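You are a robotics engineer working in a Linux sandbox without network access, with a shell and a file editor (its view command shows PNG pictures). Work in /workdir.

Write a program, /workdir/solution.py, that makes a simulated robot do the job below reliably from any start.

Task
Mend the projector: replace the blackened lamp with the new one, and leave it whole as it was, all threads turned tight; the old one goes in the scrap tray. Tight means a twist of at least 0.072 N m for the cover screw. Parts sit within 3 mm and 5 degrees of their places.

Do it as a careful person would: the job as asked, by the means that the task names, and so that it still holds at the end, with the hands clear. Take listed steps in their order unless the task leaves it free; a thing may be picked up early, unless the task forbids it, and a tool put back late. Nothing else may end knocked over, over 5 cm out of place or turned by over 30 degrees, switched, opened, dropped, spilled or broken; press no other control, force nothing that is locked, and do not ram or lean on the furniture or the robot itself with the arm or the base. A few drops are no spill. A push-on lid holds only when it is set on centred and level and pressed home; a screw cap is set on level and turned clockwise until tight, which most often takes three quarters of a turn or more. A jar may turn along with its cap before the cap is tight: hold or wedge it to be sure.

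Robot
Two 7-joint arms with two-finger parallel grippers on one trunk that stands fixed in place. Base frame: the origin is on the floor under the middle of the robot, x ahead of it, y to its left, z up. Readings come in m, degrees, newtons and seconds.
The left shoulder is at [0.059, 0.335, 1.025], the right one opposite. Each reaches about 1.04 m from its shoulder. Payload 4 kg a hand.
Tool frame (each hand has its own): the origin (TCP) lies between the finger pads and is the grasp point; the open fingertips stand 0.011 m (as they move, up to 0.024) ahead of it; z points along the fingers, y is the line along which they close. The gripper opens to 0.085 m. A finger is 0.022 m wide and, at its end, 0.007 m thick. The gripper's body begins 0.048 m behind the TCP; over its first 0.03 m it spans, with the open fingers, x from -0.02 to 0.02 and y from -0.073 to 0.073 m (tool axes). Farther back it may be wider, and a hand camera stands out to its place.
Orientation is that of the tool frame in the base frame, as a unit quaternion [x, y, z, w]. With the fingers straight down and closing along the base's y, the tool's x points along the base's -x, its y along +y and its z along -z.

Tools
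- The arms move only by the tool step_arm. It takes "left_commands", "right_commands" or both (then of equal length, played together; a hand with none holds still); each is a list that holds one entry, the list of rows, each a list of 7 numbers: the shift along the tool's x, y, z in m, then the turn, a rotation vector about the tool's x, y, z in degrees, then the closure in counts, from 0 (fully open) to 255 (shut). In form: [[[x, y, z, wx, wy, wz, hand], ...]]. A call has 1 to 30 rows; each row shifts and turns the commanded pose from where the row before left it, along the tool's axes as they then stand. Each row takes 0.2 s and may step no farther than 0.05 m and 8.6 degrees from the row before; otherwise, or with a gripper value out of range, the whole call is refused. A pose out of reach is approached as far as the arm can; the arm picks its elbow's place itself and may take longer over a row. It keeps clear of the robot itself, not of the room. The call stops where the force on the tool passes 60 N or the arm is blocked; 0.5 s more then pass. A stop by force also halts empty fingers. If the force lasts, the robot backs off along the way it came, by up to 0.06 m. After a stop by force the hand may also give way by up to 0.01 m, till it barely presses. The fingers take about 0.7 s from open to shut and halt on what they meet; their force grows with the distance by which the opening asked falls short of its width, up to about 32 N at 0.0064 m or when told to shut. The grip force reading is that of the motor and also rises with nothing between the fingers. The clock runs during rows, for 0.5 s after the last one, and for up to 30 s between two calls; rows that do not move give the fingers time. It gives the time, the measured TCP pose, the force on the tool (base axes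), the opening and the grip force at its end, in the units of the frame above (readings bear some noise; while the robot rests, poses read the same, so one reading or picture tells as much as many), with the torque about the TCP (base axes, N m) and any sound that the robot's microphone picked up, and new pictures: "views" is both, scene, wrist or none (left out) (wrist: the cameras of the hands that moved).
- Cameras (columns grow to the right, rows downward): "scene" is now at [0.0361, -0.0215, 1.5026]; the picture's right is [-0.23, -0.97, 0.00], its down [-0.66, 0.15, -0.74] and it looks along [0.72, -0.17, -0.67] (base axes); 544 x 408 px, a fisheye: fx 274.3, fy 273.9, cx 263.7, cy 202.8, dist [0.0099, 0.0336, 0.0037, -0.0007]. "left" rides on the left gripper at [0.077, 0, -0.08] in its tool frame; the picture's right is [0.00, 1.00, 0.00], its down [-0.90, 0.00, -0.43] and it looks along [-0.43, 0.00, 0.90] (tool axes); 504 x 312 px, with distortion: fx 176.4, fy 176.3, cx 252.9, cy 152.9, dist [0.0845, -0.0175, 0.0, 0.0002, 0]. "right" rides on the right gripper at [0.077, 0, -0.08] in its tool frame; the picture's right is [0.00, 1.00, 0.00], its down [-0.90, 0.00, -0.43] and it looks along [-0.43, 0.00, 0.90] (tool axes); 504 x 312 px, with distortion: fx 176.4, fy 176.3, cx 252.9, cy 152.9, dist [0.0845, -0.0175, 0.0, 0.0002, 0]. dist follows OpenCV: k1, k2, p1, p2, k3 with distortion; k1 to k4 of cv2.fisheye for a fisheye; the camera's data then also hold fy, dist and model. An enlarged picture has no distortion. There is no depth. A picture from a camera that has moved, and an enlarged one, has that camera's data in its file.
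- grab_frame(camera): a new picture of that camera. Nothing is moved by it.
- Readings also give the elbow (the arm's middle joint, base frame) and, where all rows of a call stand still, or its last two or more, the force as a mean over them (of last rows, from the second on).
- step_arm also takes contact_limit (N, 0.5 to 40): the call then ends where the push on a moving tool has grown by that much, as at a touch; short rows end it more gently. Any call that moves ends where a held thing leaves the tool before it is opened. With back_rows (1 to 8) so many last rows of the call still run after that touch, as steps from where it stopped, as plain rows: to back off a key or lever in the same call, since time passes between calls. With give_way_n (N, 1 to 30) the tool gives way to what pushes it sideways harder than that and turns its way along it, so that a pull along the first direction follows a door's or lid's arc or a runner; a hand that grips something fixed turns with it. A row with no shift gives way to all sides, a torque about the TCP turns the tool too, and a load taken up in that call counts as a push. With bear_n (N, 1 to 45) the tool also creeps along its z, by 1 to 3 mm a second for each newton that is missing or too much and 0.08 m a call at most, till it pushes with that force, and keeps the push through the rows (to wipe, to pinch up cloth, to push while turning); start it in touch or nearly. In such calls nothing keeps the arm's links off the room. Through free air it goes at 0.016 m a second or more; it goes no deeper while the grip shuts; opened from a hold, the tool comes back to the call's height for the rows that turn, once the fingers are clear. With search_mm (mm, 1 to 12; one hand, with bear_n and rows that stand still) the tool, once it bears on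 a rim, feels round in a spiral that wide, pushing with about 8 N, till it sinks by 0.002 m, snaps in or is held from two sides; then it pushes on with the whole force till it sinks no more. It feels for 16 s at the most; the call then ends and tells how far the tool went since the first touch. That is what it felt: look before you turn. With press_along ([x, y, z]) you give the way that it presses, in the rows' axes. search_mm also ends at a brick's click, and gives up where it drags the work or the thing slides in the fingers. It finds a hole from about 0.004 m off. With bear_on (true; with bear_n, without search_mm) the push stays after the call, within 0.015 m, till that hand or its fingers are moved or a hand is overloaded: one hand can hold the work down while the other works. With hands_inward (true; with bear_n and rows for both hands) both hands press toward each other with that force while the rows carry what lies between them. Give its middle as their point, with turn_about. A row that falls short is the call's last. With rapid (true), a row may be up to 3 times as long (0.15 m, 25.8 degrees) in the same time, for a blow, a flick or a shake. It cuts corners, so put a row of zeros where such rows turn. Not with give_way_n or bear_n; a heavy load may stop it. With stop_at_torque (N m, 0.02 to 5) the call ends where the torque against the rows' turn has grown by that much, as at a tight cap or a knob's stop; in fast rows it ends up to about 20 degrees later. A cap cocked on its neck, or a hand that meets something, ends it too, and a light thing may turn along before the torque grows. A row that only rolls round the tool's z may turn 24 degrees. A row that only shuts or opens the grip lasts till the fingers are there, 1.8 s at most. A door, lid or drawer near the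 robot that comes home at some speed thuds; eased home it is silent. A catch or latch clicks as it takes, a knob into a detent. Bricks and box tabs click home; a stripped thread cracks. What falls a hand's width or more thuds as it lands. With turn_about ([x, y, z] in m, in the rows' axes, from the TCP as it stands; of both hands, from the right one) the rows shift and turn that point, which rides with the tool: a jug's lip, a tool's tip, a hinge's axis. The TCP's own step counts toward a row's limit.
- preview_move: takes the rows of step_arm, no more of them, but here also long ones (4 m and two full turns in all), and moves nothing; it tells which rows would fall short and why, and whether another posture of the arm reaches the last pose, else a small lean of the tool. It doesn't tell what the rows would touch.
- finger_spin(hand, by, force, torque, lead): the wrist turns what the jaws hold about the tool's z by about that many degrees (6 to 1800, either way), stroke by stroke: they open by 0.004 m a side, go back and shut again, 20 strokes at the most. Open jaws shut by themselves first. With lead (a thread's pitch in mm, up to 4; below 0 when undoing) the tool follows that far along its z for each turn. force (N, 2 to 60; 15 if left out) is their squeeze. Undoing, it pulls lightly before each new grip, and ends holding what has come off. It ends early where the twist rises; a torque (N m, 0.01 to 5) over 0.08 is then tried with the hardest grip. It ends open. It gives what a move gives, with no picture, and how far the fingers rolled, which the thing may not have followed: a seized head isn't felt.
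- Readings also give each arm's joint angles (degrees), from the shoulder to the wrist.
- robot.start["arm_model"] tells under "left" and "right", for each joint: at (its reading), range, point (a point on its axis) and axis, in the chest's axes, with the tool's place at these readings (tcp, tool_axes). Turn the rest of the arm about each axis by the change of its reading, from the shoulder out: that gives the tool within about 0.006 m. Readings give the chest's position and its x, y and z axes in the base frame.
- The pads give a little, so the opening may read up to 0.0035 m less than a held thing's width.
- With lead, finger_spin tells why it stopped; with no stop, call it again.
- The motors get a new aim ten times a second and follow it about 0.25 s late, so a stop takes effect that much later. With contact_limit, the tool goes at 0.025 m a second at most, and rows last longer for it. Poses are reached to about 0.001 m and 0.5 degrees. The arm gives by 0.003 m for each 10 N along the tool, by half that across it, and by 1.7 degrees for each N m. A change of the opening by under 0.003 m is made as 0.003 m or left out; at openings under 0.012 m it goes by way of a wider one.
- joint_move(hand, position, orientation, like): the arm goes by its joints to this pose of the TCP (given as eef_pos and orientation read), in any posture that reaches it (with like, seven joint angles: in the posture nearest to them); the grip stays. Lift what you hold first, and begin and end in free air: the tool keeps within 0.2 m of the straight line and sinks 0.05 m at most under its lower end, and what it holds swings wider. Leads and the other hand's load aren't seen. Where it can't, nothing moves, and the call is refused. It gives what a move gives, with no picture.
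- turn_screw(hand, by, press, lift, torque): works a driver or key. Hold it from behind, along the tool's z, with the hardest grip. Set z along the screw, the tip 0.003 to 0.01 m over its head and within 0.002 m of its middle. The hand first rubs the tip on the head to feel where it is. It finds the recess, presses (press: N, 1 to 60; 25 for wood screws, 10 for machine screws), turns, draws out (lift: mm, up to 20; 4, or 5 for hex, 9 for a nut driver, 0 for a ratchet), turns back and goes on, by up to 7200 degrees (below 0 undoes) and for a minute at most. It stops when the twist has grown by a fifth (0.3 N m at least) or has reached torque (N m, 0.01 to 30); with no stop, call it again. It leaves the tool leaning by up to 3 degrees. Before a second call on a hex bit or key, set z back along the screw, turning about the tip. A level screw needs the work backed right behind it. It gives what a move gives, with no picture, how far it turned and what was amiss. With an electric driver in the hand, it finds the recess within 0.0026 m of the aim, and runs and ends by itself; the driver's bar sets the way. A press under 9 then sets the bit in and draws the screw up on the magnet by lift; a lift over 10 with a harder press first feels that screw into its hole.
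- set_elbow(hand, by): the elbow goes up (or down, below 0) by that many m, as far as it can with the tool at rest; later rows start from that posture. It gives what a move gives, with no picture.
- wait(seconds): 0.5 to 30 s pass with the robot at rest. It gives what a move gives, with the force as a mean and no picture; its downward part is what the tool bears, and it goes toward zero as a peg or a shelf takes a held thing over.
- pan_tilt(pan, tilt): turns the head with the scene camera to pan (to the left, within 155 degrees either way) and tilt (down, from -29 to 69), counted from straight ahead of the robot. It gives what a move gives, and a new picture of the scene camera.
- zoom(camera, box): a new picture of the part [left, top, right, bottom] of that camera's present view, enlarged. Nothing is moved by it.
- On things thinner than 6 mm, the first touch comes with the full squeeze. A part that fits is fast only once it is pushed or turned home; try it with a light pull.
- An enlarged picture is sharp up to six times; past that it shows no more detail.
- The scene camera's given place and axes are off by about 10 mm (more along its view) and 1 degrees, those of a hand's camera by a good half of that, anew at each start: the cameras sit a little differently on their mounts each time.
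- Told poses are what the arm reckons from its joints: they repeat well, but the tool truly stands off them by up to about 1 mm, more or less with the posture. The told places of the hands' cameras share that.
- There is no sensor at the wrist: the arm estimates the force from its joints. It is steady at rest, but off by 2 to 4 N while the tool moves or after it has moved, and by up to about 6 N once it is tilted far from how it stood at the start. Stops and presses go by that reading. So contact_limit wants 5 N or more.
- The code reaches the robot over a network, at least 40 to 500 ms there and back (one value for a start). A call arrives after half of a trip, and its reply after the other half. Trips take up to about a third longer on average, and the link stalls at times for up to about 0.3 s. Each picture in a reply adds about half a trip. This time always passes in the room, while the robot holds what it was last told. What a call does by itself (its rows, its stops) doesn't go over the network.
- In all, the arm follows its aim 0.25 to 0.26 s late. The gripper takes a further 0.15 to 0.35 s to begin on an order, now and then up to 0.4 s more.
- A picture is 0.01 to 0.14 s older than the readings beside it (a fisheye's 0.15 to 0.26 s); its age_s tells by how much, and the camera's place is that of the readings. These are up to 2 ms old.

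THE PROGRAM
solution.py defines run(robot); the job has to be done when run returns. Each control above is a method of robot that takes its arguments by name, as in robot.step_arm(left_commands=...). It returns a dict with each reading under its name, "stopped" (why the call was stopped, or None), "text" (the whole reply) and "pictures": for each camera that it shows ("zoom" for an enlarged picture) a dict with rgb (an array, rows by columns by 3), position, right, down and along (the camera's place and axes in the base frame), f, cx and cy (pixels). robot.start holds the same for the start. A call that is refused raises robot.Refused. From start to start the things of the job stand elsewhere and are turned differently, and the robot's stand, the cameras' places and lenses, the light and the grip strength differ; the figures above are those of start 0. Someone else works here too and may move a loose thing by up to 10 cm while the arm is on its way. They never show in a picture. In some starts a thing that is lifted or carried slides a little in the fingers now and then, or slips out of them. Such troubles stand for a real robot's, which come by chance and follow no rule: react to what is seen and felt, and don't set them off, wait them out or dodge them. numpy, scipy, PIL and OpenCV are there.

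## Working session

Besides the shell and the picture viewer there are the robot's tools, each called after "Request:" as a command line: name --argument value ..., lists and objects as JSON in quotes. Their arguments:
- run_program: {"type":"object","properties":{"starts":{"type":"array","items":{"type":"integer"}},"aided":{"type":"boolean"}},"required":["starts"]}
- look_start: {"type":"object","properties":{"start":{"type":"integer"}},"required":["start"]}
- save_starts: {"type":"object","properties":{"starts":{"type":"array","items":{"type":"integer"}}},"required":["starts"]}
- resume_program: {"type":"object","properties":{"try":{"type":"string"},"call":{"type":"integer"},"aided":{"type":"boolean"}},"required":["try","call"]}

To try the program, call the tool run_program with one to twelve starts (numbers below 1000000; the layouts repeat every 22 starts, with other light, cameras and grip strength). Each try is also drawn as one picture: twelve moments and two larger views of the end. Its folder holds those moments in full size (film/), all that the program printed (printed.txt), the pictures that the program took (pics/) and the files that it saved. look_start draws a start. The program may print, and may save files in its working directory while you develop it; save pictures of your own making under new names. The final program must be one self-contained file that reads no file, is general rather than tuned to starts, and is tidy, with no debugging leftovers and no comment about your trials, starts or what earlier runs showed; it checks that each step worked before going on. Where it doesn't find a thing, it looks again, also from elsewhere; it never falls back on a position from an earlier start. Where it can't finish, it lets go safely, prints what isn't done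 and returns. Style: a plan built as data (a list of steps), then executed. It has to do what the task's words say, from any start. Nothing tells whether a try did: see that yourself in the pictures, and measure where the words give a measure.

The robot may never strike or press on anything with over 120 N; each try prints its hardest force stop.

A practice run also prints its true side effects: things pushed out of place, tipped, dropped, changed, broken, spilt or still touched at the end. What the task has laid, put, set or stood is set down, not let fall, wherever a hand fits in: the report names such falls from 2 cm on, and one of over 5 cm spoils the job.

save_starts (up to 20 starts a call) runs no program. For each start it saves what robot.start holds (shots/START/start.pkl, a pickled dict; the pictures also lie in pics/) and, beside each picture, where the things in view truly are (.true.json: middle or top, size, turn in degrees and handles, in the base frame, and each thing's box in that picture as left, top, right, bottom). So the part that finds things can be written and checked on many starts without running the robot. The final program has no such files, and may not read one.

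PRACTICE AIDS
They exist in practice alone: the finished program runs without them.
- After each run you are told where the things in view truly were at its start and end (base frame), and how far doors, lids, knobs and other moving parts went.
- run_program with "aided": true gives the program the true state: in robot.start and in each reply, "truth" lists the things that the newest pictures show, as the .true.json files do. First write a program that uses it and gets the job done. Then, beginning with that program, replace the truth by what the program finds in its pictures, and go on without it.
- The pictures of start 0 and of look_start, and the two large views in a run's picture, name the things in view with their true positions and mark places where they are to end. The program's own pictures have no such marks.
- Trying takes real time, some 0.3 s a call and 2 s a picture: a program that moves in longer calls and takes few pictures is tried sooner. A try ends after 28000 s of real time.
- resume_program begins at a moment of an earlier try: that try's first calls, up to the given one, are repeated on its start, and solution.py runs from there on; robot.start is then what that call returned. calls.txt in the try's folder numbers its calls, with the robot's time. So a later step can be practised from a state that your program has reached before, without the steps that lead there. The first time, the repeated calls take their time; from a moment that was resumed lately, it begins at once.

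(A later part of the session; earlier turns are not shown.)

```bash
cd /workdir; wc -l src/*; cat src/00_head* src/10_parts*
```

```text
   115 src/00_head.py
   266 src/10_parts.py
   247 src/20_vision.py
   347 src/30_arm.py
   494 src/40_bench.py
   520 src/50_job.py
    64 src/60_plan.py
  2053 total
"""Replace the projector's blackened lamp with the new one.

The head camera finds the parts and the hand cameras measure them, both by matching known outlines.  The stubby
screwdriver breaks the cover screws loose and gives them their last, tight turn; the fingers spin them out and in.
While the cover is off, the screws stand in the two hollow pegs on the board.

Lengths are in metres and angles in degrees.  A pose is a 4 x 4 matrix, in the base frame unless said otherwise.
"""
from collections import namedtuple
from functools import lru_cache
from itertools import product

import cv2
import numpy as np
from scipy.linalg import block_diag
from scipy.ndimage import map_coordinates
from scipy.spatial import ConvexHull
from scipy.spatial.transform import Rotation


class Trouble(Exception):
    """A step did not work."""


# ---------------------------------------------------------------------------------------------------- geometry

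X, Y, Z = np.eye(3)
MM = 0.001


def frame(position=(0, 0, 0), axes=np.eye(3)):
    pose = np.eye(4)
    pose[:3, :3], pose[:3, 3] = axes, position
    return pose


def turn(vector):
    """The pose that turns by a rotation vector."""
    return frame(axes=Rotation.from_rotvec(vector, degrees=True).as_matrix())


def turn_of(pose):
    return Rotation.from_matrix(pose[:3, :3]).as_rotvec(degrees=True)


def turned_about(pose, point, vector):
    return frame(point) @ turn(vector) @ frame(-np.asarray(point)) @ pose


def shifted(pose, by):
    return frame(by) @ pose


def at_least(pose, height):
    return shifted(pose, max(height - pose[2, 3], 0) * Z)


def inverse(pose):
    return np.linalg.inv(pose)


def apply(pose, points):
    return np.asarray(points) @ pose[:3, :3].T + pose[:3, 3]


def unit(vector):
    return vector / (np.linalg.norm(vector, axis=-1, keepdims=True) + 1e-12)


def distance(a, b):
    return float(np.linalg.norm(np.subtract(a, b)))


def level_distance(a, b):
    return np.linalg.norm(np.subtract(a, b)[..., :2], axis=-1)


def angle_between(a, b):
    return np.degrees(np.arccos(np.clip(np.sum(unit(a) * unit(b), axis=-1), -1, 1)))


def swing_between(a, b):
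    """The least rotation vector that takes direction a to direction b."""
    return unit(np.cross(a, b)) * angle_between(a, b)


def bearing(vector):
    return np.degrees(np.arctan2(vector[1], vector[0]))


def wrapped(angle, period=360):
    return (angle + period / 2) % period - period / 2


def pointing(heading, tilt=0, roll=0):
    """A hand that points down, leans by tilt towards heading and is rolled; unrolled, its camera trails."""
    return frame(axes=Rotation.from_euler("ZYZ", [heading, 180 - tilt, roll], degrees=True).as_matrix())


def gap_between(a, b):
    """How far apart two boxes are at least; each is given by its eight corners."""
    sides_a, sides_b = unit(a[[1, 2, 4]] - a[0]), unit(b[[1, 2, 4]] - b[0])
    axes = np.vstack([sides_a, sides_b, unit(np.cross(sides_a[:, None], sides_b).reshape(9, 3))])
    a, b = a @ axes.T, b @ axes.T
    return np.maximum(a.min(axis=0) - b.max(axis=0), b.min(axis=0) - a.max(axis=0)).max()


def freedom(shifts, turns, axes=np.eye(3)):
    """How far a pose may be off: in millimetres along each axis, and in degrees about it."""
    return block_diag(axes * shifts * MM, axes * np.radians(turns))


def is_near(pose, other, within, degrees):
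    error = inverse(pose) @ other
    return np.linalg.norm(error[:3, 3]) < within and np.linalg.norm(turn_of(error)) < degrees


# ---------------------------------------------------------------------------------------------------- the parts

# A tint is a mix of red, green and blue that is higher on a shape than round it.
DARK, LIGHT = (-.33, -.33, -.33), (.33, .33, .33)
RED, AMBER, BLUE, STEEL = (.8, -1, 0), (.4, 0, -.9), (-1, -.4, 1.2), (1.3, 0, -1)
ANY, HIDES = None, ()  # any edge will do; the shape only hides others
FOREIGN = "foreign"  # any hue that differs from the surface round about


class Shape:
    """A convex body or patch, or a single edge with the tint on its right.  Its points are given in millimetres."""

    def __init__(self, points, tint):
        self.points, self.tint = MM * np.array(points, float), tint
        self.box = np.array(list(product(*zip(self.points.min(axis=0), self.points.max(axis=0)))))
        self.solid = np.linalg.matrix_rank(self.points - self.points[0], 1e-6) == 3
        if self.solid:
            self.faces = np.unique(ConvexHull(self.points).equations.round(7), axis=0) + [0, 0, 0, 0.1 * MM]

    def hides(self, eye, points):
        if not self.solid:
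            return np.zeros(len(points), bool)
        start, end = self.faces @ np.append(eye, 1), points @ self.faces[:, :3].T + self.faces[:, 3]
        crossing = start / (start - end + 1e-15)
        enters = np.where(start > 0, np.where(end < 0, crossing, 1), 0).max(axis=1)
        return enters < np.where((start <= 0) & (end > 0), crossing, 1).min(axis=1)


def in_sight(eye, points, in_the_way):
    """Which of the points can be seen past the (shapes, pose) pairs."""
    seen = np.ones(len(points), bool)
    for shapes, pose in in_the_way:
        back = inverse(pose)
        local_eye, local_points = apply(back, eye), apply(back, points)
        for shape in shapes:
            seen &= ~shape.hides(local_eye, local_points)
    return seen


def lathe(profile, tint, at=(0, 0), squareness=2):
    """A body round the z axis, from (height, radius) pairs."""
    angles = np.linspace(0, 2 * np.pi, 32, endpoint=False)
    ring = np.stack([np.cos(angles), np.sin(angles)], axis=1)
    ring = ring / np.linalg.norm(ring, squareness, axis=1, keepdims=True)
    return Shape([(*(at + radius * way), height) for height, radius in profile for way in ring], tint)


def block(xs, ys, zs, tint=HIDES):
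    return Shape(list(product(xs, ys, zs)), tint)


def mirrored(tint, *edges):
    """The edges, and their images on the other side of y = 0."""
    return [Shape(ends, tint) for a, b in edges for ends in ([a, b], np.multiply([b, a], [1, -1, 1]))]


def middle_of(shapes):
    corners = np.vstack([shape.box for shape in shapes])
    return (corners.min(axis=0) + corners.max(axis=0)) / 2


def radius_of(shapes):
    return np.linalg.norm(np.vstack([shape.points for shape in shapes]) - middle_of(shapes), axis=1).max()


# The open fingers as their own camera sees them, in the tool frame.
FINGER_RIMS = mirrored(
    DARK, [(9.56, -49.3, 9.38), (9.56, -43.7, 9.38)], [(6, -42.5, 11), (-5, -42.5, 11)],
    [(-10.91, -42.5, 3), (-10.91, -42.5, -24)], [(-10.91, -43.5, -26.25), (-10.91, -46, -26.25)],
    [(7, -55.77, -22), (7, -55.77, -11)], [(7, -68.44, -33.77), (7, -62.34, -31.56)])
FINGER_SEAMS = mirrored(
    DARK, [(10.91, -43.95, -23), (10.91, -43.95, 4)], [(10.91, -48.9, -26.36), (10.91, -45.1, -26.36)],
    [(10.91, -49.05, -8), (10.91, -49.05, -24)])

# The projector and all that sits in it share one frame: on the deck, under the middle of the lamp; the lens is to -x.
DECK_HEIGHT, COVER_TOP = 0.0672, 0.0763
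POSTS = [(36.5, 15), (-36.5, -15)]
GATE = block((-73, -66), (-52, 52), (-5, 73))
PROJECTOR = [
    block((-136, 58), (-58, 58), (-57, -5), BLUE), block((-132, -73), (-30, 30), (-5, 59), BLUE), GATE,
    block((-179, -132), (-19, 19), (15, 53), DARK), lathe([(0, 15.1), (12.9, 15.1)], HIDES),
    *[lathe([(0, 4.5), (72, 4.5)], HIDES, at) for at in POSTS]]
DECK = [
    block((-45.4, 45.4), (-23, 23), [0], STEEL), lathe([(12.9, 15.1)], ANY), lathe([(12.9, 8.4)], DARK),
    *[lathe([(72, 4.5)], ANY, at) for at in POSTS], *[shape for shape in PROJECTOR if shape.tint is HIDES]]
COVER = [
    block((-49.9, 49.9), (-27, 27), (-4.7, 76.3), ANY),
    *[block((x - 1.48, x + 1.48), (-16.9, 16.9), [76.3], DARK) for x in 7.755 * np.arange(-2.5, 3)],
    *[block((-33.6, 33.6), [y], (z - 1.6, z + 1.6), DARK) for y in (-27, 27) for z in 42.2 + 8 * np.arange(-2, 3)]]
SHIELD = [lathe([(0, 19.5), (17.5, 19.5)], DARK), lathe([(17.5, 19.5), (44.6, 19.5)], ANY),
          lathe([(44.6, 19.5), (65.7, 19.5), (66, 18.3)], DARK)]
LAMP_ENDS = [lathe([(0, 6.2), (0.6, 7.75), (16.1, 7.75)], AMBER),
             lathe([(48.9, 12.35), (52.7, 12.35), (55.5, 9.2), (57, 3)], ANY)]
BULB = [(16.1, 9.7), (19.1, 12.35), (48.9, 12.35)]
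QUADRANTS = list(product((-1, 1), (-1, 1)))
TRAY = [Shape([(sx * x, sy * y, z) for x, y in ((70, 45), (65, 50)) for sx, sy in QUADRANTS for z in (0, 25)], RED)]
LEAFLET = [block((-150, 150), (-210, 210), (-5, 0), LIGHT)]

# The two hollow pegs for the screws, from between their tops, and the rest of the board that they stand on.
PEG_SPOTS = [(-22.6, 0), (22.6, 0)]
PEGS = [lathe([(-12, 8.15), (0, 8.15)], ANY, at) for at in PEG_SPOTS]
PEG_TOPS = [lathe([(0, 8.15)], ANY, at) for at in PEG_SPOTS]
PEG_HOLES = [lathe([(0, 2.9)], DARK, at) for at in PEG_SPOTS]
BOARD_CORNER = [Shape([(63, 45, -12), end], ANY) for end in ((-45, 45, -12), (63, -30, -12))]
BOARD = [block((-207, 63), (-215, 45), [-12], ANY),
         *[lathe([(-12, 13.8), (0, 13.8)], ANY, (x, 0)) for x in (-159.5, -90)],
         *[lathe([(0, 8.9)], DARK, (x, 0)) for x in (-159.5, -90)]]

# The screwdriver, from its tip along z.
DRIVER = [
    lathe([(0, 1), (1.5, 2.2), (3.4, 2.9), (15.4, 2.9)], DARK), lathe([(15.4, 2.8), (42.5, 2.8)], HIDES),
    lathe([(42.5, 7), (43.8, 12.3), (45.5, 13.7), (54, 12.6)], RED, squareness=2.4),
    lathe([(54, 12.6), (63.3, 16.7), (77.9, 17.4), (88.9, 16.3)], DARK, squareness=2.4),
    lathe([(88.9, 16.3), (90, 14.6), (92.9, 8.8), (95.4, 1)], RED, squareness=2.4)]

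# A cover screw, from under its head: the whole of it, the head's bevelled top and the four lands between its slots.
HEAD_HEIGHT, SHANK_LENGTH, THREAD_LENGTH = 0.0035, 0.007, 0.0028
SCREW = [lathe([(0, 4.5), (2.85, 4.5), (3.5, 3.7)], ANY), lathe([(-7, 1.5), (-6.5, 2), (0, 2)], ANY)]
HEAD_TOP = [lathe([(3.5, 3.7)], ANY), lathe([(2.85, 4.5), (3.5, 3.7)], ANY)]
LAND = [(.65, .65), (2.75, .65), (2.4, 1.5), (2, 2), (1.5, 2.4), (.65, 2.75)]
CROSS = [Shape([(sx * x, sy * y, 3.5) for x, y in LAND], ANY) for sx, sy in QUADRANTS]
MOUTH = [lathe([(0, 2.85)], ANY)]  # of a hole for it
# Its flanks mirror what it rests on: all that shows of a fallen one is what faces up.
SCREW_TOP = [lathe([(3.2, 4.2)], FOREIGN), lathe([(3.5, 3.7)], ANY), lathe([(3.5, 2.75)], ANY)]
SCREW_UNDERSIDE = [lathe([(0, 4.5)], FOREIGN), lathe([(-7, 1.5), (-6.5, 2), (0, 2)], ANY)]
SCREW_SIDE = mirrored(
    FOREIGN, [(-2, 0, -5.8), (-1.4, 1, -5.9)], [(-0.7, 1.85, -5.3), (-0.7, 1.75, -1.9)], [(2.2, 2, 4.2), (3.3, 0, 4.2)],
    [(-3.9, 2.4, 0), (-3, 3.4, 0.2)], [(-2.6, 3.8, 1.1), (-2.6, 3.9, 3.6)]) + mirrored(
    LIGHT, [(-4.5, 0, 0), (-3.9, 2.25, 0)], [(-4.5, 0, 2.7), (-3.9, 2.25, 2.7)], [(-3.1, 2, 4.1), (-3.7, 0, 4.1)])

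# How a thing can rest: its pose over the table, and the turns about the vertical that make it look different.
Stance = namedtuple("Stance", "pose turns")
ALL_ROUND, HALF_ROUND, EVERY_WAY = range(0, 360, 15), range(-90, 90, 10), range(0, 360, 30)

# How it is gripped: its width, the fingers' opening beforehand and the least gap that they need, the height on its
# axis where the pads go and the fingertips' least distance from what it rests on; for when it is not upright, the
# directions of the hand's camera from its axis and the hand's leans, best first; and the last stretch of the way
# down, on which the fingers are meant to touch.
Hold = namedtuple("Hold", "width opening least_gap height floor_gap headings leans touch", defaults=[0])
UPRIGHT_LEANS = (0, 5, -5, 10, -10, 15, -15, 20, -20, 25, -25)
PINCH_LEANS = (20, 25, 30, 15, 35, 40)
LYING_LEANS = (45, 40, 50, 35, 30, 25, 20, 10, 0)
BY_BULB = Hold(0.0247, 0.0407, 0.003, 0.036, 0.003, (180, 0), LYING_LEANS)
BY_BASE = Hold(0.0155, 0.0235, -0.008, 0.006, 0.003, (0,), (50, 45))
BY_SLEEVE = Hold(0.039, 0.055, 0.003, 0.056, 0.003, (180, 0), LYING_LEANS)
BY_SIDES = Hold(0.054, 0.07, 0.003, 0.054, 0.003, (), ())
BY_HANDLE = Hold(0.035, 0.051, 0.003, 0.0775, 0.007, (180,), (20, 15, 25, 10, 5, 0))
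BY_HANDLE_ANYHOW = BY_HANDLE._replace(headings=(180, 0), leans=(0, 10, 20, 30, 40))
BY_HEAD = Hold(0.009, 0.0135, 0.002, 0.0015, 0, (180, 0), (0, 15, 30, 45), 0.007)

FROM_ABOVE = 0.155, (0, 15, 30)  # a camera's distance and its slants
FAIR_MATCH, LIKELY_MATCH, CLEAR_MATCH, SURE_MATCH = 0.45, 0.53, 0.6, 0.75


def resting(height, turns, pitch=0):
    return Stance(frame(height * Z) @ turn(pitch * Y), turns)


def yaw_of(pose):
    return bearing(pose[:3, 1]) - 90


def is_upright(pose):
    return pose[2, 2] > 0.95


class Part:
    def __init__(self, name, shapes, stances, *holds):
        self.name, self.shapes, self.stances, self.holds = name, shapes, stances, holds
        self.middle, self.radius = middle_of(shapes), radius_of(shapes)
        self.pose = None  # while it is not known, or the part is in a hand
        self.origin = None  # where it was last picked up
        self.lost_at = None  # where the hand was when it last let go
        self.give = 4 if self.radius > 0.1 else 1.5  # millimetres that a match may raise or lower it
        self.least_match, self.clarity = CLEAR_MATCH, 0  # the score that it needs to be believed, and the last one
        self.outlook = self.radius + 0.22, (30, 45, 15)  # from how far it is best looked at, and at what slants

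    @property
    def centre(self):
        return apply(self.pose, self.middle)

    def places(self, spots, stance, yaws):
        """Its poses when it rests in that stance with its middle over one of the spots."""
        centred = shifted(stance.pose, -apply(stance.pose, self.middle) * [1, 1, 0])
        return [frame(spot) @ turn(yaw * Z) @ centred for spot in spots for yaw in yaws]

    def poses_at(self, spot):
        """The ways in which it can look when it rests on a spot of the table."""
        return [pose for stance in self.stances for pose in self.places([spot], stance, stance.turns)]

    def is_round(self, pose):
        return abs(pose[2, 2]) > 0.95 and len(self.stances[0].turns) == 1

    def slack(self, pose):
        """How far a match may shift and turn it while it rests."""
        return freedom((10, 10, self.give), (0, 0, 0 if self.is_round(pose) else 5))

    def boxes(self, pose):
        return apply(pose, [shape.box for shape in self.shapes if shape.solid])

    def share_in_sight(self, pose, eye, in_the_way):
        return in_sight(eye, np.vstack(self.boxes(pose)), in_the_way).mean()

    def grip_in(self, hand, pose):
        """Its pose in the frame of a hand that takes it.  What is round counts as turned like the hand."""
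        return inverse(hand) @ pose @ turn(self.is_round(pose) * yaw_of(inverse(pose) @ hand) * Z)

    def grasps(self, pose, hold):
        """The poses of a hand that holds the part where it rests, each with a cost."""
        if is_upright(pose):
            headings, leans = yaw_of(pose) + np.array(ALL_ROUND if self.is_round(pose) else (0, 180)), UPRIGHT_LEANS
        else:
            headings, leans = bearing(pose[:3, 2]) + np.array(hold.headings), hold.leans
        floor = min(apply(pose, shape.points)[:, 2].min() for shape in self.shapes) + hold.floor_gap
        for (rank, lean), heading in product(enumerate(leans), headings):
            hand = pointing(heading, lean, 180)
            along = hand[:3, 2]
            tips = apply(pose, hold.height * Z) + PAD_DEPTH * along
            tips += along * max(floor + FINGER_HALF * abs(hand[2, 0]) - tips[2], 0) / along[2]
            yield 0.4 * rank, shifted(hand, tips - fingertips_ahead(hold.width) * along)


class Socket:
    """A hole in a thing; the head of a loose screw in it stands so much over its mouth."""

    def __init__(self, thing, mouth, rise):
        self.thing, self.rise, self.offset = thing, rise, frame(mouth)
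        self.places = [frame(mouth + rise * Z) @ turn(yaw * Z) for yaw in ALL_ROUND]

    @property
    def mouth(self):
        return self.thing.pose @ self.offset


class Screw(Part):
    ON_ITS_TIP, ON_ITS_HEAD = resting(SHANK_LENGTH, [0]), resting(HEAD_HEIGHT, [0], 180)
    ON_ITS_SIDE, TOPPLING = resting(0.0042, ALL_ROUND, 68), resting(0.012, ALL_ROUND, 105)
    LEANING_IN_A_HOLE = resting(0.0027, ALL_ROUND, 37)

    def __init__(self, hole, peg):
        super().__init__("cover screw", SCREW, [self.ON_ITS_HEAD, self.ON_ITS_SIDE], BY_HEAD)
        self.give, self.least_match, self.outlook = 0, LIKELY_MATCH, FROM_ABOVE
        self.hole, self.peg = hole, peg
        self.socket = hole  # which of the two it is in, if any
        self.slots = None  # their bearing in the projector's frame, when last seen
        self.driven = 0  # how far the driver has turned it since the fingers last did
        self.seated = None  # how far its head is felt over the cover when it is screwed in

    def grasps(self, pose, hold):
        """The head goes between the lowest corners of the fingers, which touch what it rests on."""
        head, rise = apply(pose, hold.height * Z), self.socket.rise if self.socket else 0
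        floor = apply(pose, self.shapes[0].points)[:, 2].min() - rise
        if self.is_round(pose):
            headings, rolls = ALL_ROUND, [0]
        else:
            headings, rolls = bearing(pose[:3, 2]) + np.array(hold.headings), (0, 6, -6, 12, -12)
        leans = PINCH_LEANS if is_upright(pose) else hold.leans
        for (rank, lean), heading, roll in product(enumerate(leans), headings, rolls):
            hand = turn(roll * pose[:3, 2]) @ pointing(heading, lean, 180)
            height = head[2] - floor - 0.012 * abs(hand[2, 1])
            inward = min(height / max(2 * hand[2, 0], 0.01), 0.0025)
            depth = (inward * hand[2, 0] - height) / hand[2, 2]
            pinched = apply(hand, [inward - FINGER_HALF, 0, fingertips_ahead(hold.width) - depth])
            yield 0.4 * rank + 0.1 * abs(roll), shifted(hand, head - pinched)
```

```bash
cd /workdir; cat src/30_arm*
```

```text
# --------------------------------------------------------------------------------------------------- the robot

UPPER_ARM, FOREARM, WRIST_TO_TCP, LONGEST_REACH = 0.4207, 0.3144, 0.3095, 0.727
EASY_JOINTS = (-22, 19, -17, 84, 6, 78, 149)
CAMERA_MOUNT = frame((0.077, 0, -0.08)) @ turn(-25.5 * Y) @ turn(90 * Z)
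FULL_OPENING, OPENING_PER_COUNT = 0.0853, 0.0003345
PAD_DEPTH, FINGER_HALF = 0.012, 0.011  # from the middle of a pad to its tip, and to its side
HOVER = 0.085  # a grip begins and ends this far over its place
HAND = [block((-20, 20), (-73, 73), (-110, -48)), block((-48, 48), (-48, 48), (-310, -78)),
        block((48, 96), (-16, 16), (-110, -72)), block((48, 72), (-50, 50), (-200, -145))]

Posture = namedtuple("Posture", "reach lean swerve bend twist")


def fingertips_ahead(opening):
    """How far the fingertips stand ahead of the TCP: they swing forward as they close."""
    return np.sqrt(0.05715 ** 2 - (opening / 2 - 0.0062) ** 2) - 0.0331


@lru_cache
def fingers(opening):
    inner, tip = opening / 2 / MM, fingertips_ahead(opening) / MM
    return [shape for side in (-1, 1) for shape in (
        block((-11, 11), (side * inner, side * (inner + 8)), (tip - 21, tip)),
        block((-11, 11), (side * inner, side * (inner + 14)), (tip - 39, tip - 21)),
        block((-15, 15), (side * inner, side * (inner + 28)), (-48, tip - 39)))]


def roll_between(start, goal):
    swung = turn(swing_between(start[:3, 2], goal[:3, 2])) @ start
    return turn_of(inverse(swung) @ goal)[2]


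def line(start, goal, step, full_turns=0):
    """Poses along the straight way to the goal; the hand rolls the shortest way, and so many full turns more."""
    swing, roll = swing_between(start[:3, 2], goal[:3, 2]), roll_between(start, goal) + 360 * full_turns
    way = goal[:3, 3] - start[:3, 3]
    count = 1 + int(max(np.linalg.norm(way) / step, np.hypot(np.linalg.norm(swing), roll) / 8))
    return [shifted(turned_about(start, start[:3, 3], share * swing), share * way) @ turn(share * roll * Z)
            for share in np.arange(1, count + 1) / count]


def arc(start, point, angle, step):
    """Poses along a turn about the vertical through a point."""
    count = 1 + int(abs(angle) / step)
    return [turned_about(start, point, angle * share * Z) for share in np.arange(1, count + 1) / count]


class Head:
    """The camera that overlooks the table."""

    def __init__(self, robot):
        self.robot, self.lens, self.mount = robot, robot.start["pictures"]["scene"], np.eye(4)

    def face(self, point):
        way = point - self.lens["position"]
        reply = self.robot.pan_tilt(pan=float(bearing(way)), tilt=float(min(angle_between(way, Z) - 90, 69)))
        self.lens = reply["pictures"]["scene"]

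    def look(self, point, radius):
        """An enlarged picture of what lies within radius of the point."""
        way = (point - self.lens["position"]) @ told_axes(self.lens)
        pixel = [self.lens["cx"], self.lens["cy"]] + self.lens["f"] * np.radians(angle_between(way, Z)) * unit(way[:2])
        half = np.clip(self.lens["f"] * np.arctan(radius / np.linalg.norm(way)), 45, 200)
        pixel = np.clip(pixel, half, np.array(self.lens["rgb"].shape[1::-1]) - half)
        box = [round(edge) for edge in (*(pixel - half), *(pixel + half))]
        picture = self.robot.zoom(camera="scene", box=box)["pictures"]["zoom"]
        return View(picture, frame(picture["position"], told_axes(picture)), self.mount)

    def overview(self, centre):
        self.face(centre)
        across = unit(np.cross(Z, centre - self.lens["position"]))
        return [self.look(centre + shift * across, 0.35) for shift in (0, 0.33, -0.33)] + [self.look(centre, 0.9)]

    def calibrate(self, shapes, pose):
        """Find how the camera really sits, from where it sees a thing whose pose is known."""
        middle, slack = apply(pose, middle_of(shapes)), freedom((10, 10, 10), (1, 1, 1))
        self.face(middle)
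        view = self.look(middle, 0.2)
        match = slide(view, shapes, pose, 0.06, 2, view.axes[:, 2])
        match = fit([view], shapes, match.pose, slack, (12, 8, 6, 4, 3, 2), view.eye)
        if match.score > 0.5:
            self.mount = inverse(view.hand) @ pose @ inverse(match.pose) @ view.camera


class Chain:
    """An arm's joints."""

    def __init__(self, start, name):
        model = start["arm_model"][name]
        self.chest = frame(start["chest position"], np.transpose(start["chest axes"]))
        self.tool = frame(model["tcp"], Rotation.from_matrix(np.transpose(model["tool_axes"])).as_matrix())
        self.at, self.points, self.axes = (np.array(model[key]) for key in ("at", "point", "axis"))

    def pose(self, joints):
        pose = self.chest
        for angle, point, axis in zip(joints - self.at, self.points, unit(self.axes)):
            pose = pose @ frame(point) @ turn(angle * axis) @ frame(-point)
        return pose @ self.tool


class Arm:
    def __init__(self, robot, name, side):
        self.robot, self.name, self.side = robot, name, side
        self.chain = Chain(robot.start, name)
        self.shoulder = np.array([0.059, 0.335 * side, 1.025])
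        self.lens, self.mount = robot.start["pictures"][name], CAMERA_MOUNT
        self.closure = 0
        self.held = self.hold = self.grip = None  # the part in the fingers, its hold, and its pose in the tool frame
        self.stuck = False
        self.read(robot.start)

    def read(self, reply):
        axes = Rotation.from_quat(reply[self.name + "_orientation"]).as_matrix()
        self.pose = frame(reply[self.name + "_eef_pos"], axes)
        self.opening, self.squeeze = reply[self.name + "_gripper_width"], reply[self.name + "_grip_force"]
        self.lift = reply[self.name + "_contact_force"][2]
        self.joints = np.array(reply[self.name + "_joint angles"])
        self.twist = -self.side * self.joints[6]
        if self.held and self.opening < max(self.hold.width - 0.008, 0.003):
            raise Trouble(f"the {self.give_up().name} slipped out of the fingers")

    def give_up(self):
        part, self.held = self.held, None
        part.lost_at = apply(self.pose @ self.grip, part.middle)
        return part

    # What it can reach.

    def bearing_to(self, point):
        return bearing(point - self.shoulder)

    def posture(self, pose):
        """With the elbow up: the wrist's distance from the shoulder, the upper arm's lean and the wrist's angles."""
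        span = pose[:3, 3] - WRIST_TO_TCP * pose[:3, 2] - self.shoulder
        reach = np.linalg.norm(span)
        along = (FOREARM ** 2 - UPPER_ARM ** 2 + reach ** 2) / (2 * reach)
        up = unit(Z - span * span[2] / reach ** 2)
        forearm = along * span / reach - np.sqrt(max(FOREARM ** 2 - along ** 2, 0)) * up
        hinge = np.cross(forearm, pose[:3, 2])
        return Posture(reach, angle_between(span, Z) - angle_between(span, span - forearm),
                       angle_between(hinge, np.cross(Z, span)), angle_between(forearm, pose[:3, 2]),
                       np.degrees(np.arctan2(hinge @ pose[:3, 0], -hinge @ pose[:3, 1])))

    def strain(self, pose):
        """How near the pose is to the arm's limits: 0 is at ease, and infinity is beyond them."""
        reach, lean, swerve, bend, twist = self.posture(pose)
        shares = [(reach - 0.67) / (LONGEST_REACH - 0.67), (0.4 - reach) / 0.1, (22 - lean) / 14, (bend - 100) / 12,
                  (40 - bend) / 25, (swerve - 75) / 35, (abs(twist) - 110) / 50]
        return np.inf if max(shares) > 1 else float(np.sum(np.maximum(shares, 0) ** 2))

    def is_tangled(self):
        """Whether the arm got stuck, or its shoulder or wrist has bent over to the other side."""
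        return self.stuck or min(self.joints[1], self.joints[5]) < 0

    def joint_move(self, pose, like):
        """Go to the pose by the joints, and tell whether the robot found a way."""
        try:
            self.read(self.robot.joint_move(hand=self.name, position=pose[:3, 3].tolist(), like=like.tolist(),
                                            orientation=Rotation.from_matrix(pose[:3, :3]).as_quat().tolist()))
        except self.robot.Refused:
            return False
        return True

    def turn_joints(self, joints):
        """Rise, then turn all joints together to these angles: at one go, or else in short stages."""
        joints, goal = np.array(joints), self.chain.pose(joints)
        if self.pose[2, 3] < goal[2, 3] - 0.02:
            self.play(self.rows(line(self.pose, self.drawn_in(at_least(self.pose, goal[2, 3])), 0.02)))
        if not self.joint_move(goal, joints):
            for stages_left in range(8, 0, -1):
                like = self.joints + (joints - self.joints) / stages_left
                pose = at_least(self.chain.pose(like), goal[2, 3])
                if not self.joint_move(pose, like):
                    self.play(self.rows(line(self.pose, pose, 0.01)) + self.still())
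        self.stuck = abs(self.joints - joints).max() > 25
        if self.stuck:
            raise Trouble(f"the {self.name} arm cannot change its posture")

    def raise_elbow(self):
        """Over many moves the elbow wanders off to the side, and the joints come near their ends."""
        if abs(self.joints[2]) > 40:
            self.read(self.robot.set_elbow(hand=self.name, by=0.3))

    def drawn_in(self, pose):
        """The pose, brought towards the shoulder as far as is needed to reach it."""
        inward = unit((self.shoulder - pose[:3, 3]) * [1, 1, 0])
        for _ in range(100):
            if self.posture(pose).reach < LONGEST_REACH:
                break
            pose = shifted(pose, 3 * MM * inward)
        return pose

    # Moving.

    def rows(self, poses):
        rows, last = [], self.pose
        for pose in poses:
            change = inverse(last) @ pose
            shift, spin = change[:3, 3].round(4), turn_of(change).round(1)
            rows.append([*shift.tolist(), *spin.tolist(), self.closure])
            last = last @ frame(shift) @ turn(spin)
        return rows

    def still(self):
        return [[0] * 6 + [self.closure]]

    def play(self, rows, **options):
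        """Run the rows, and tell whether the arm was stopped on the way."""
        for first in range(0, len(rows), 30):
            reply = self.robot.step_arm(**{self.name + "_commands": [rows[first:first + 30]]}, **options)
            self.read(reply)
            if reply["stopped"]:
                return True
        return False

    def is_at(self, goal, within, degrees):
        return is_near(self.pose, goal, within, degrees)

    def move(self, goal, full_turns=0):
        self.play(self.rows(line(self.pose, goal, 0.035, full_turns)) + self.still())
        if not self.is_at(goal, 0.006, 2):
            self.play(self.rows(line(self.pose, goal, 0.02)) + self.still())
        if not self.is_at(goal, 0.02, 6):
            self.stuck = True
            raise Trouble(f"the {self.name} arm did not get where it should")

    def settle(self, goal):
        """Take out what is left of the error at the end of a move."""
        for _ in range(4):
            if self.is_at(goal, 0.4 * MM, 0.3):
                return
            self.play(self.rows(line(self.pose, goal, 0.01)) + self.still(), contact_limit=12)

    def roll_to(self, pose, way):
        """Roll the hand that way about its own axis, till it is turned like the pose."""
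        angle = way * ((way * roll_between(self.pose, pose) + 10) % 360 - 10)
        count = 1 + int(abs(angle) / 23)
        self.play([[0, 0, 0, 0, 0, round(angle / count, 2), self.closure]] * count)

    def feel_to(self, goal, step=0.005, limit=10):
        """Go slowly towards the goal, and tell whether something was touched."""
        return self.play(self.rows(line(self.pose, goal, step)), contact_limit=limit)

    def touch_down(self, depth, limit=6):
        return self.feel_to(shifted(self.pose, -depth * Z), MM, limit)

    def pressing(self, force):
        """The options for a call that presses down with so much more than the force that is read now."""
        return {"bear_n": float(max(self.lift + force, 1)), "press_along": (-Z @ self.pose[:3, :3]).tolist()}

    def way_across(self, goal, height):
        """Where a passage at that height to the goal begins and ends, and the wrist's full turns on the way."""
        start, end = (self.drawn_in(at_least(pose, height)) for pose in (self.pose, goal))
        return start, end, round((self.twist - self.posture(end).twist - roll_between(self.pose, goal)) / 360)

    def travel(self, goal, height):
        """Go up to the height, across and down, turning the wrist the way round that its stops allow."""
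        start, end, full_turns = self.way_across(goal, height)
        if full_turns or not self.is_at(goal, 0.03, 20):
            if self.pose[2, 3] < height - 0.01:
                self.move(start)
            self.move(end, self.way_across(goal, height)[2])
        if not self.is_at(goal, 0.003, 1):
            self.move(goal)

    def open_to(self, opening):
        closure = int(np.clip((FULL_OPENING - opening) / OPENING_PER_COUNT, 0, 255))
        if closure != self.closure:
            self.closure = closure
            self.play(self.still())

    def release(self, hold):
        """Open the fingers a little, and draw them off upwards before they spread."""
        start = self.pose
        self.open_to(hold.width + 0.016)
        self.feel_to(shifted(start, 0.04 * Z))
        self.move(self.drawn_in(shifted(start, HOVER * Z)))
        self.open_to(FULL_OPENING)

    # Seeing.

    def picture(self, left=0, top=0, width=504):
        box = [round(left), round(top), round(left + width), min(round(top + width * 312 / 504), 312)]
        picture = self.robot.zoom(camera=self.name, box=box)["pictures"]["zoom"]
        view = View(picture, frame(self.pose[:3, 3], told_axes(picture) @ CAMERA_MOUNT[:3, :3].T), self.mount)
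        view.in_the_way = [(fingers(round(self.opening, 3)), view.hand)]
        return view

    def overview(self):
        return [self.picture(left, top, 300) for top, left in product((0, 126), (0, 204))] + [self.picture()]

    def look(self, point, radius):
        """An enlarged picture of what lies within radius of the point."""
        x, y, depth = apply(inverse(self.pose @ self.mount), point)
        depth = max(depth, 0.02)
        offset, (k1, k2) = complex(x, y) / depth, self.lens["dist"][:2]
        square = min(abs(offset), 1.5) ** 2
        offset *= 1 + k1 * square + k2 * square ** 2
        pixel = complex(self.lens["cx"], self.lens["cy"]) + self.lens["f"] * offset
        height = np.clip(2.2 * self.lens["f"] * radius / depth, 52, 312)
        width = height * 504 / 312
        return self.picture(np.clip(pixel.real - width / 2, 0, 504 - width),
                            np.clip(pixel.imag - height / 2, 0, 312 - height), width)

    def calibrate(self):
        """Find how the camera really sits on the hand, from where it sees the open fingers.  Tells if that worked."""
        self.open_to(FULL_OPENING)
        whole, *close = self.picture(), self.picture(20, 150, 252), self.picture(232, 150, 252)
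        for view in [whole, *close]:
            view.in_the_way = []
        hand, along, slack = whole.hand, whole.axes[:, 2], freedom((4, 4, 4), (0.5, 0.5, 0.5))
        match = best(slide(whole, FINGER_RIMS, shifted(hand, depth * along), 0.014, 2, along)
                     for depth in np.linspace(-0.016, 0.016, 9))
        match = fit([whole], FINGER_RIMS, match.pose, slack, (8, 5, 3), whole.eye)
        match = fit(close, FINGER_RIMS + FINGER_SEAMS, match.pose, slack, pivot=whole.eye)
        if match.score > 0.7:
            self.mount = inverse(match.pose) @ whole.camera
        return match.score > 0.7

    def check_grip(self):
        """Measure how the part sits in the fingers: it may have slid down, or swung unless it hangs straight."""
        part = self.held
        view = self.look(apply(self.pose @ self.grip, part.middle), part.radius + 0.01)
        pose, hinge = view.hand @ self.grip, view.hand[:3, 1]
        pads = apply(view.hand, (fingertips_ahead(self.opening) - PAD_DEPTH) * Z)
        may_swing = not part.is_round(part.origin)
        slack = freedom((2, 1, 2), (0.3, 3 * may_swing, 2), view.hand[:3, :3])
        guesses = [shifted(turned_about(pose, pads, swing * hinge), MM * (across * np.cross(hinge, Z) - drop * Z))
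                   for swing in (range(-32, 33, 4) if may_swing else [0])
                   for across, drop in product((-3, 0, 3), range(-12, 28, 3))]
        rough = sorted(guesses, key=lambda guess: -score(view, part.shapes, guess))
        matches = [fit([view], part.shapes, guess, slack, (10, 6, 4, 3, 2, 1.5)) for guess in [pose] + rough[:4]]
        match = max(matches, key=lambda m: m.score - 8 * distance(apply(m.pose @ inverse(pose), pads), pads))
        if match.score > 0.5:
            self.grip = inverse(view.hand) @ match.pose

    def height_over(self, place):
        return apply(self.pose @ self.grip - place, self.held.middle)[2]

    def holds_over(self, place, height):
        """Whether the held part is more than that over the place, and has not just slid down in the fingers."""
        if self.height_over(place) > height:
            self.check_grip()
        return self.height_over(place) > height
```

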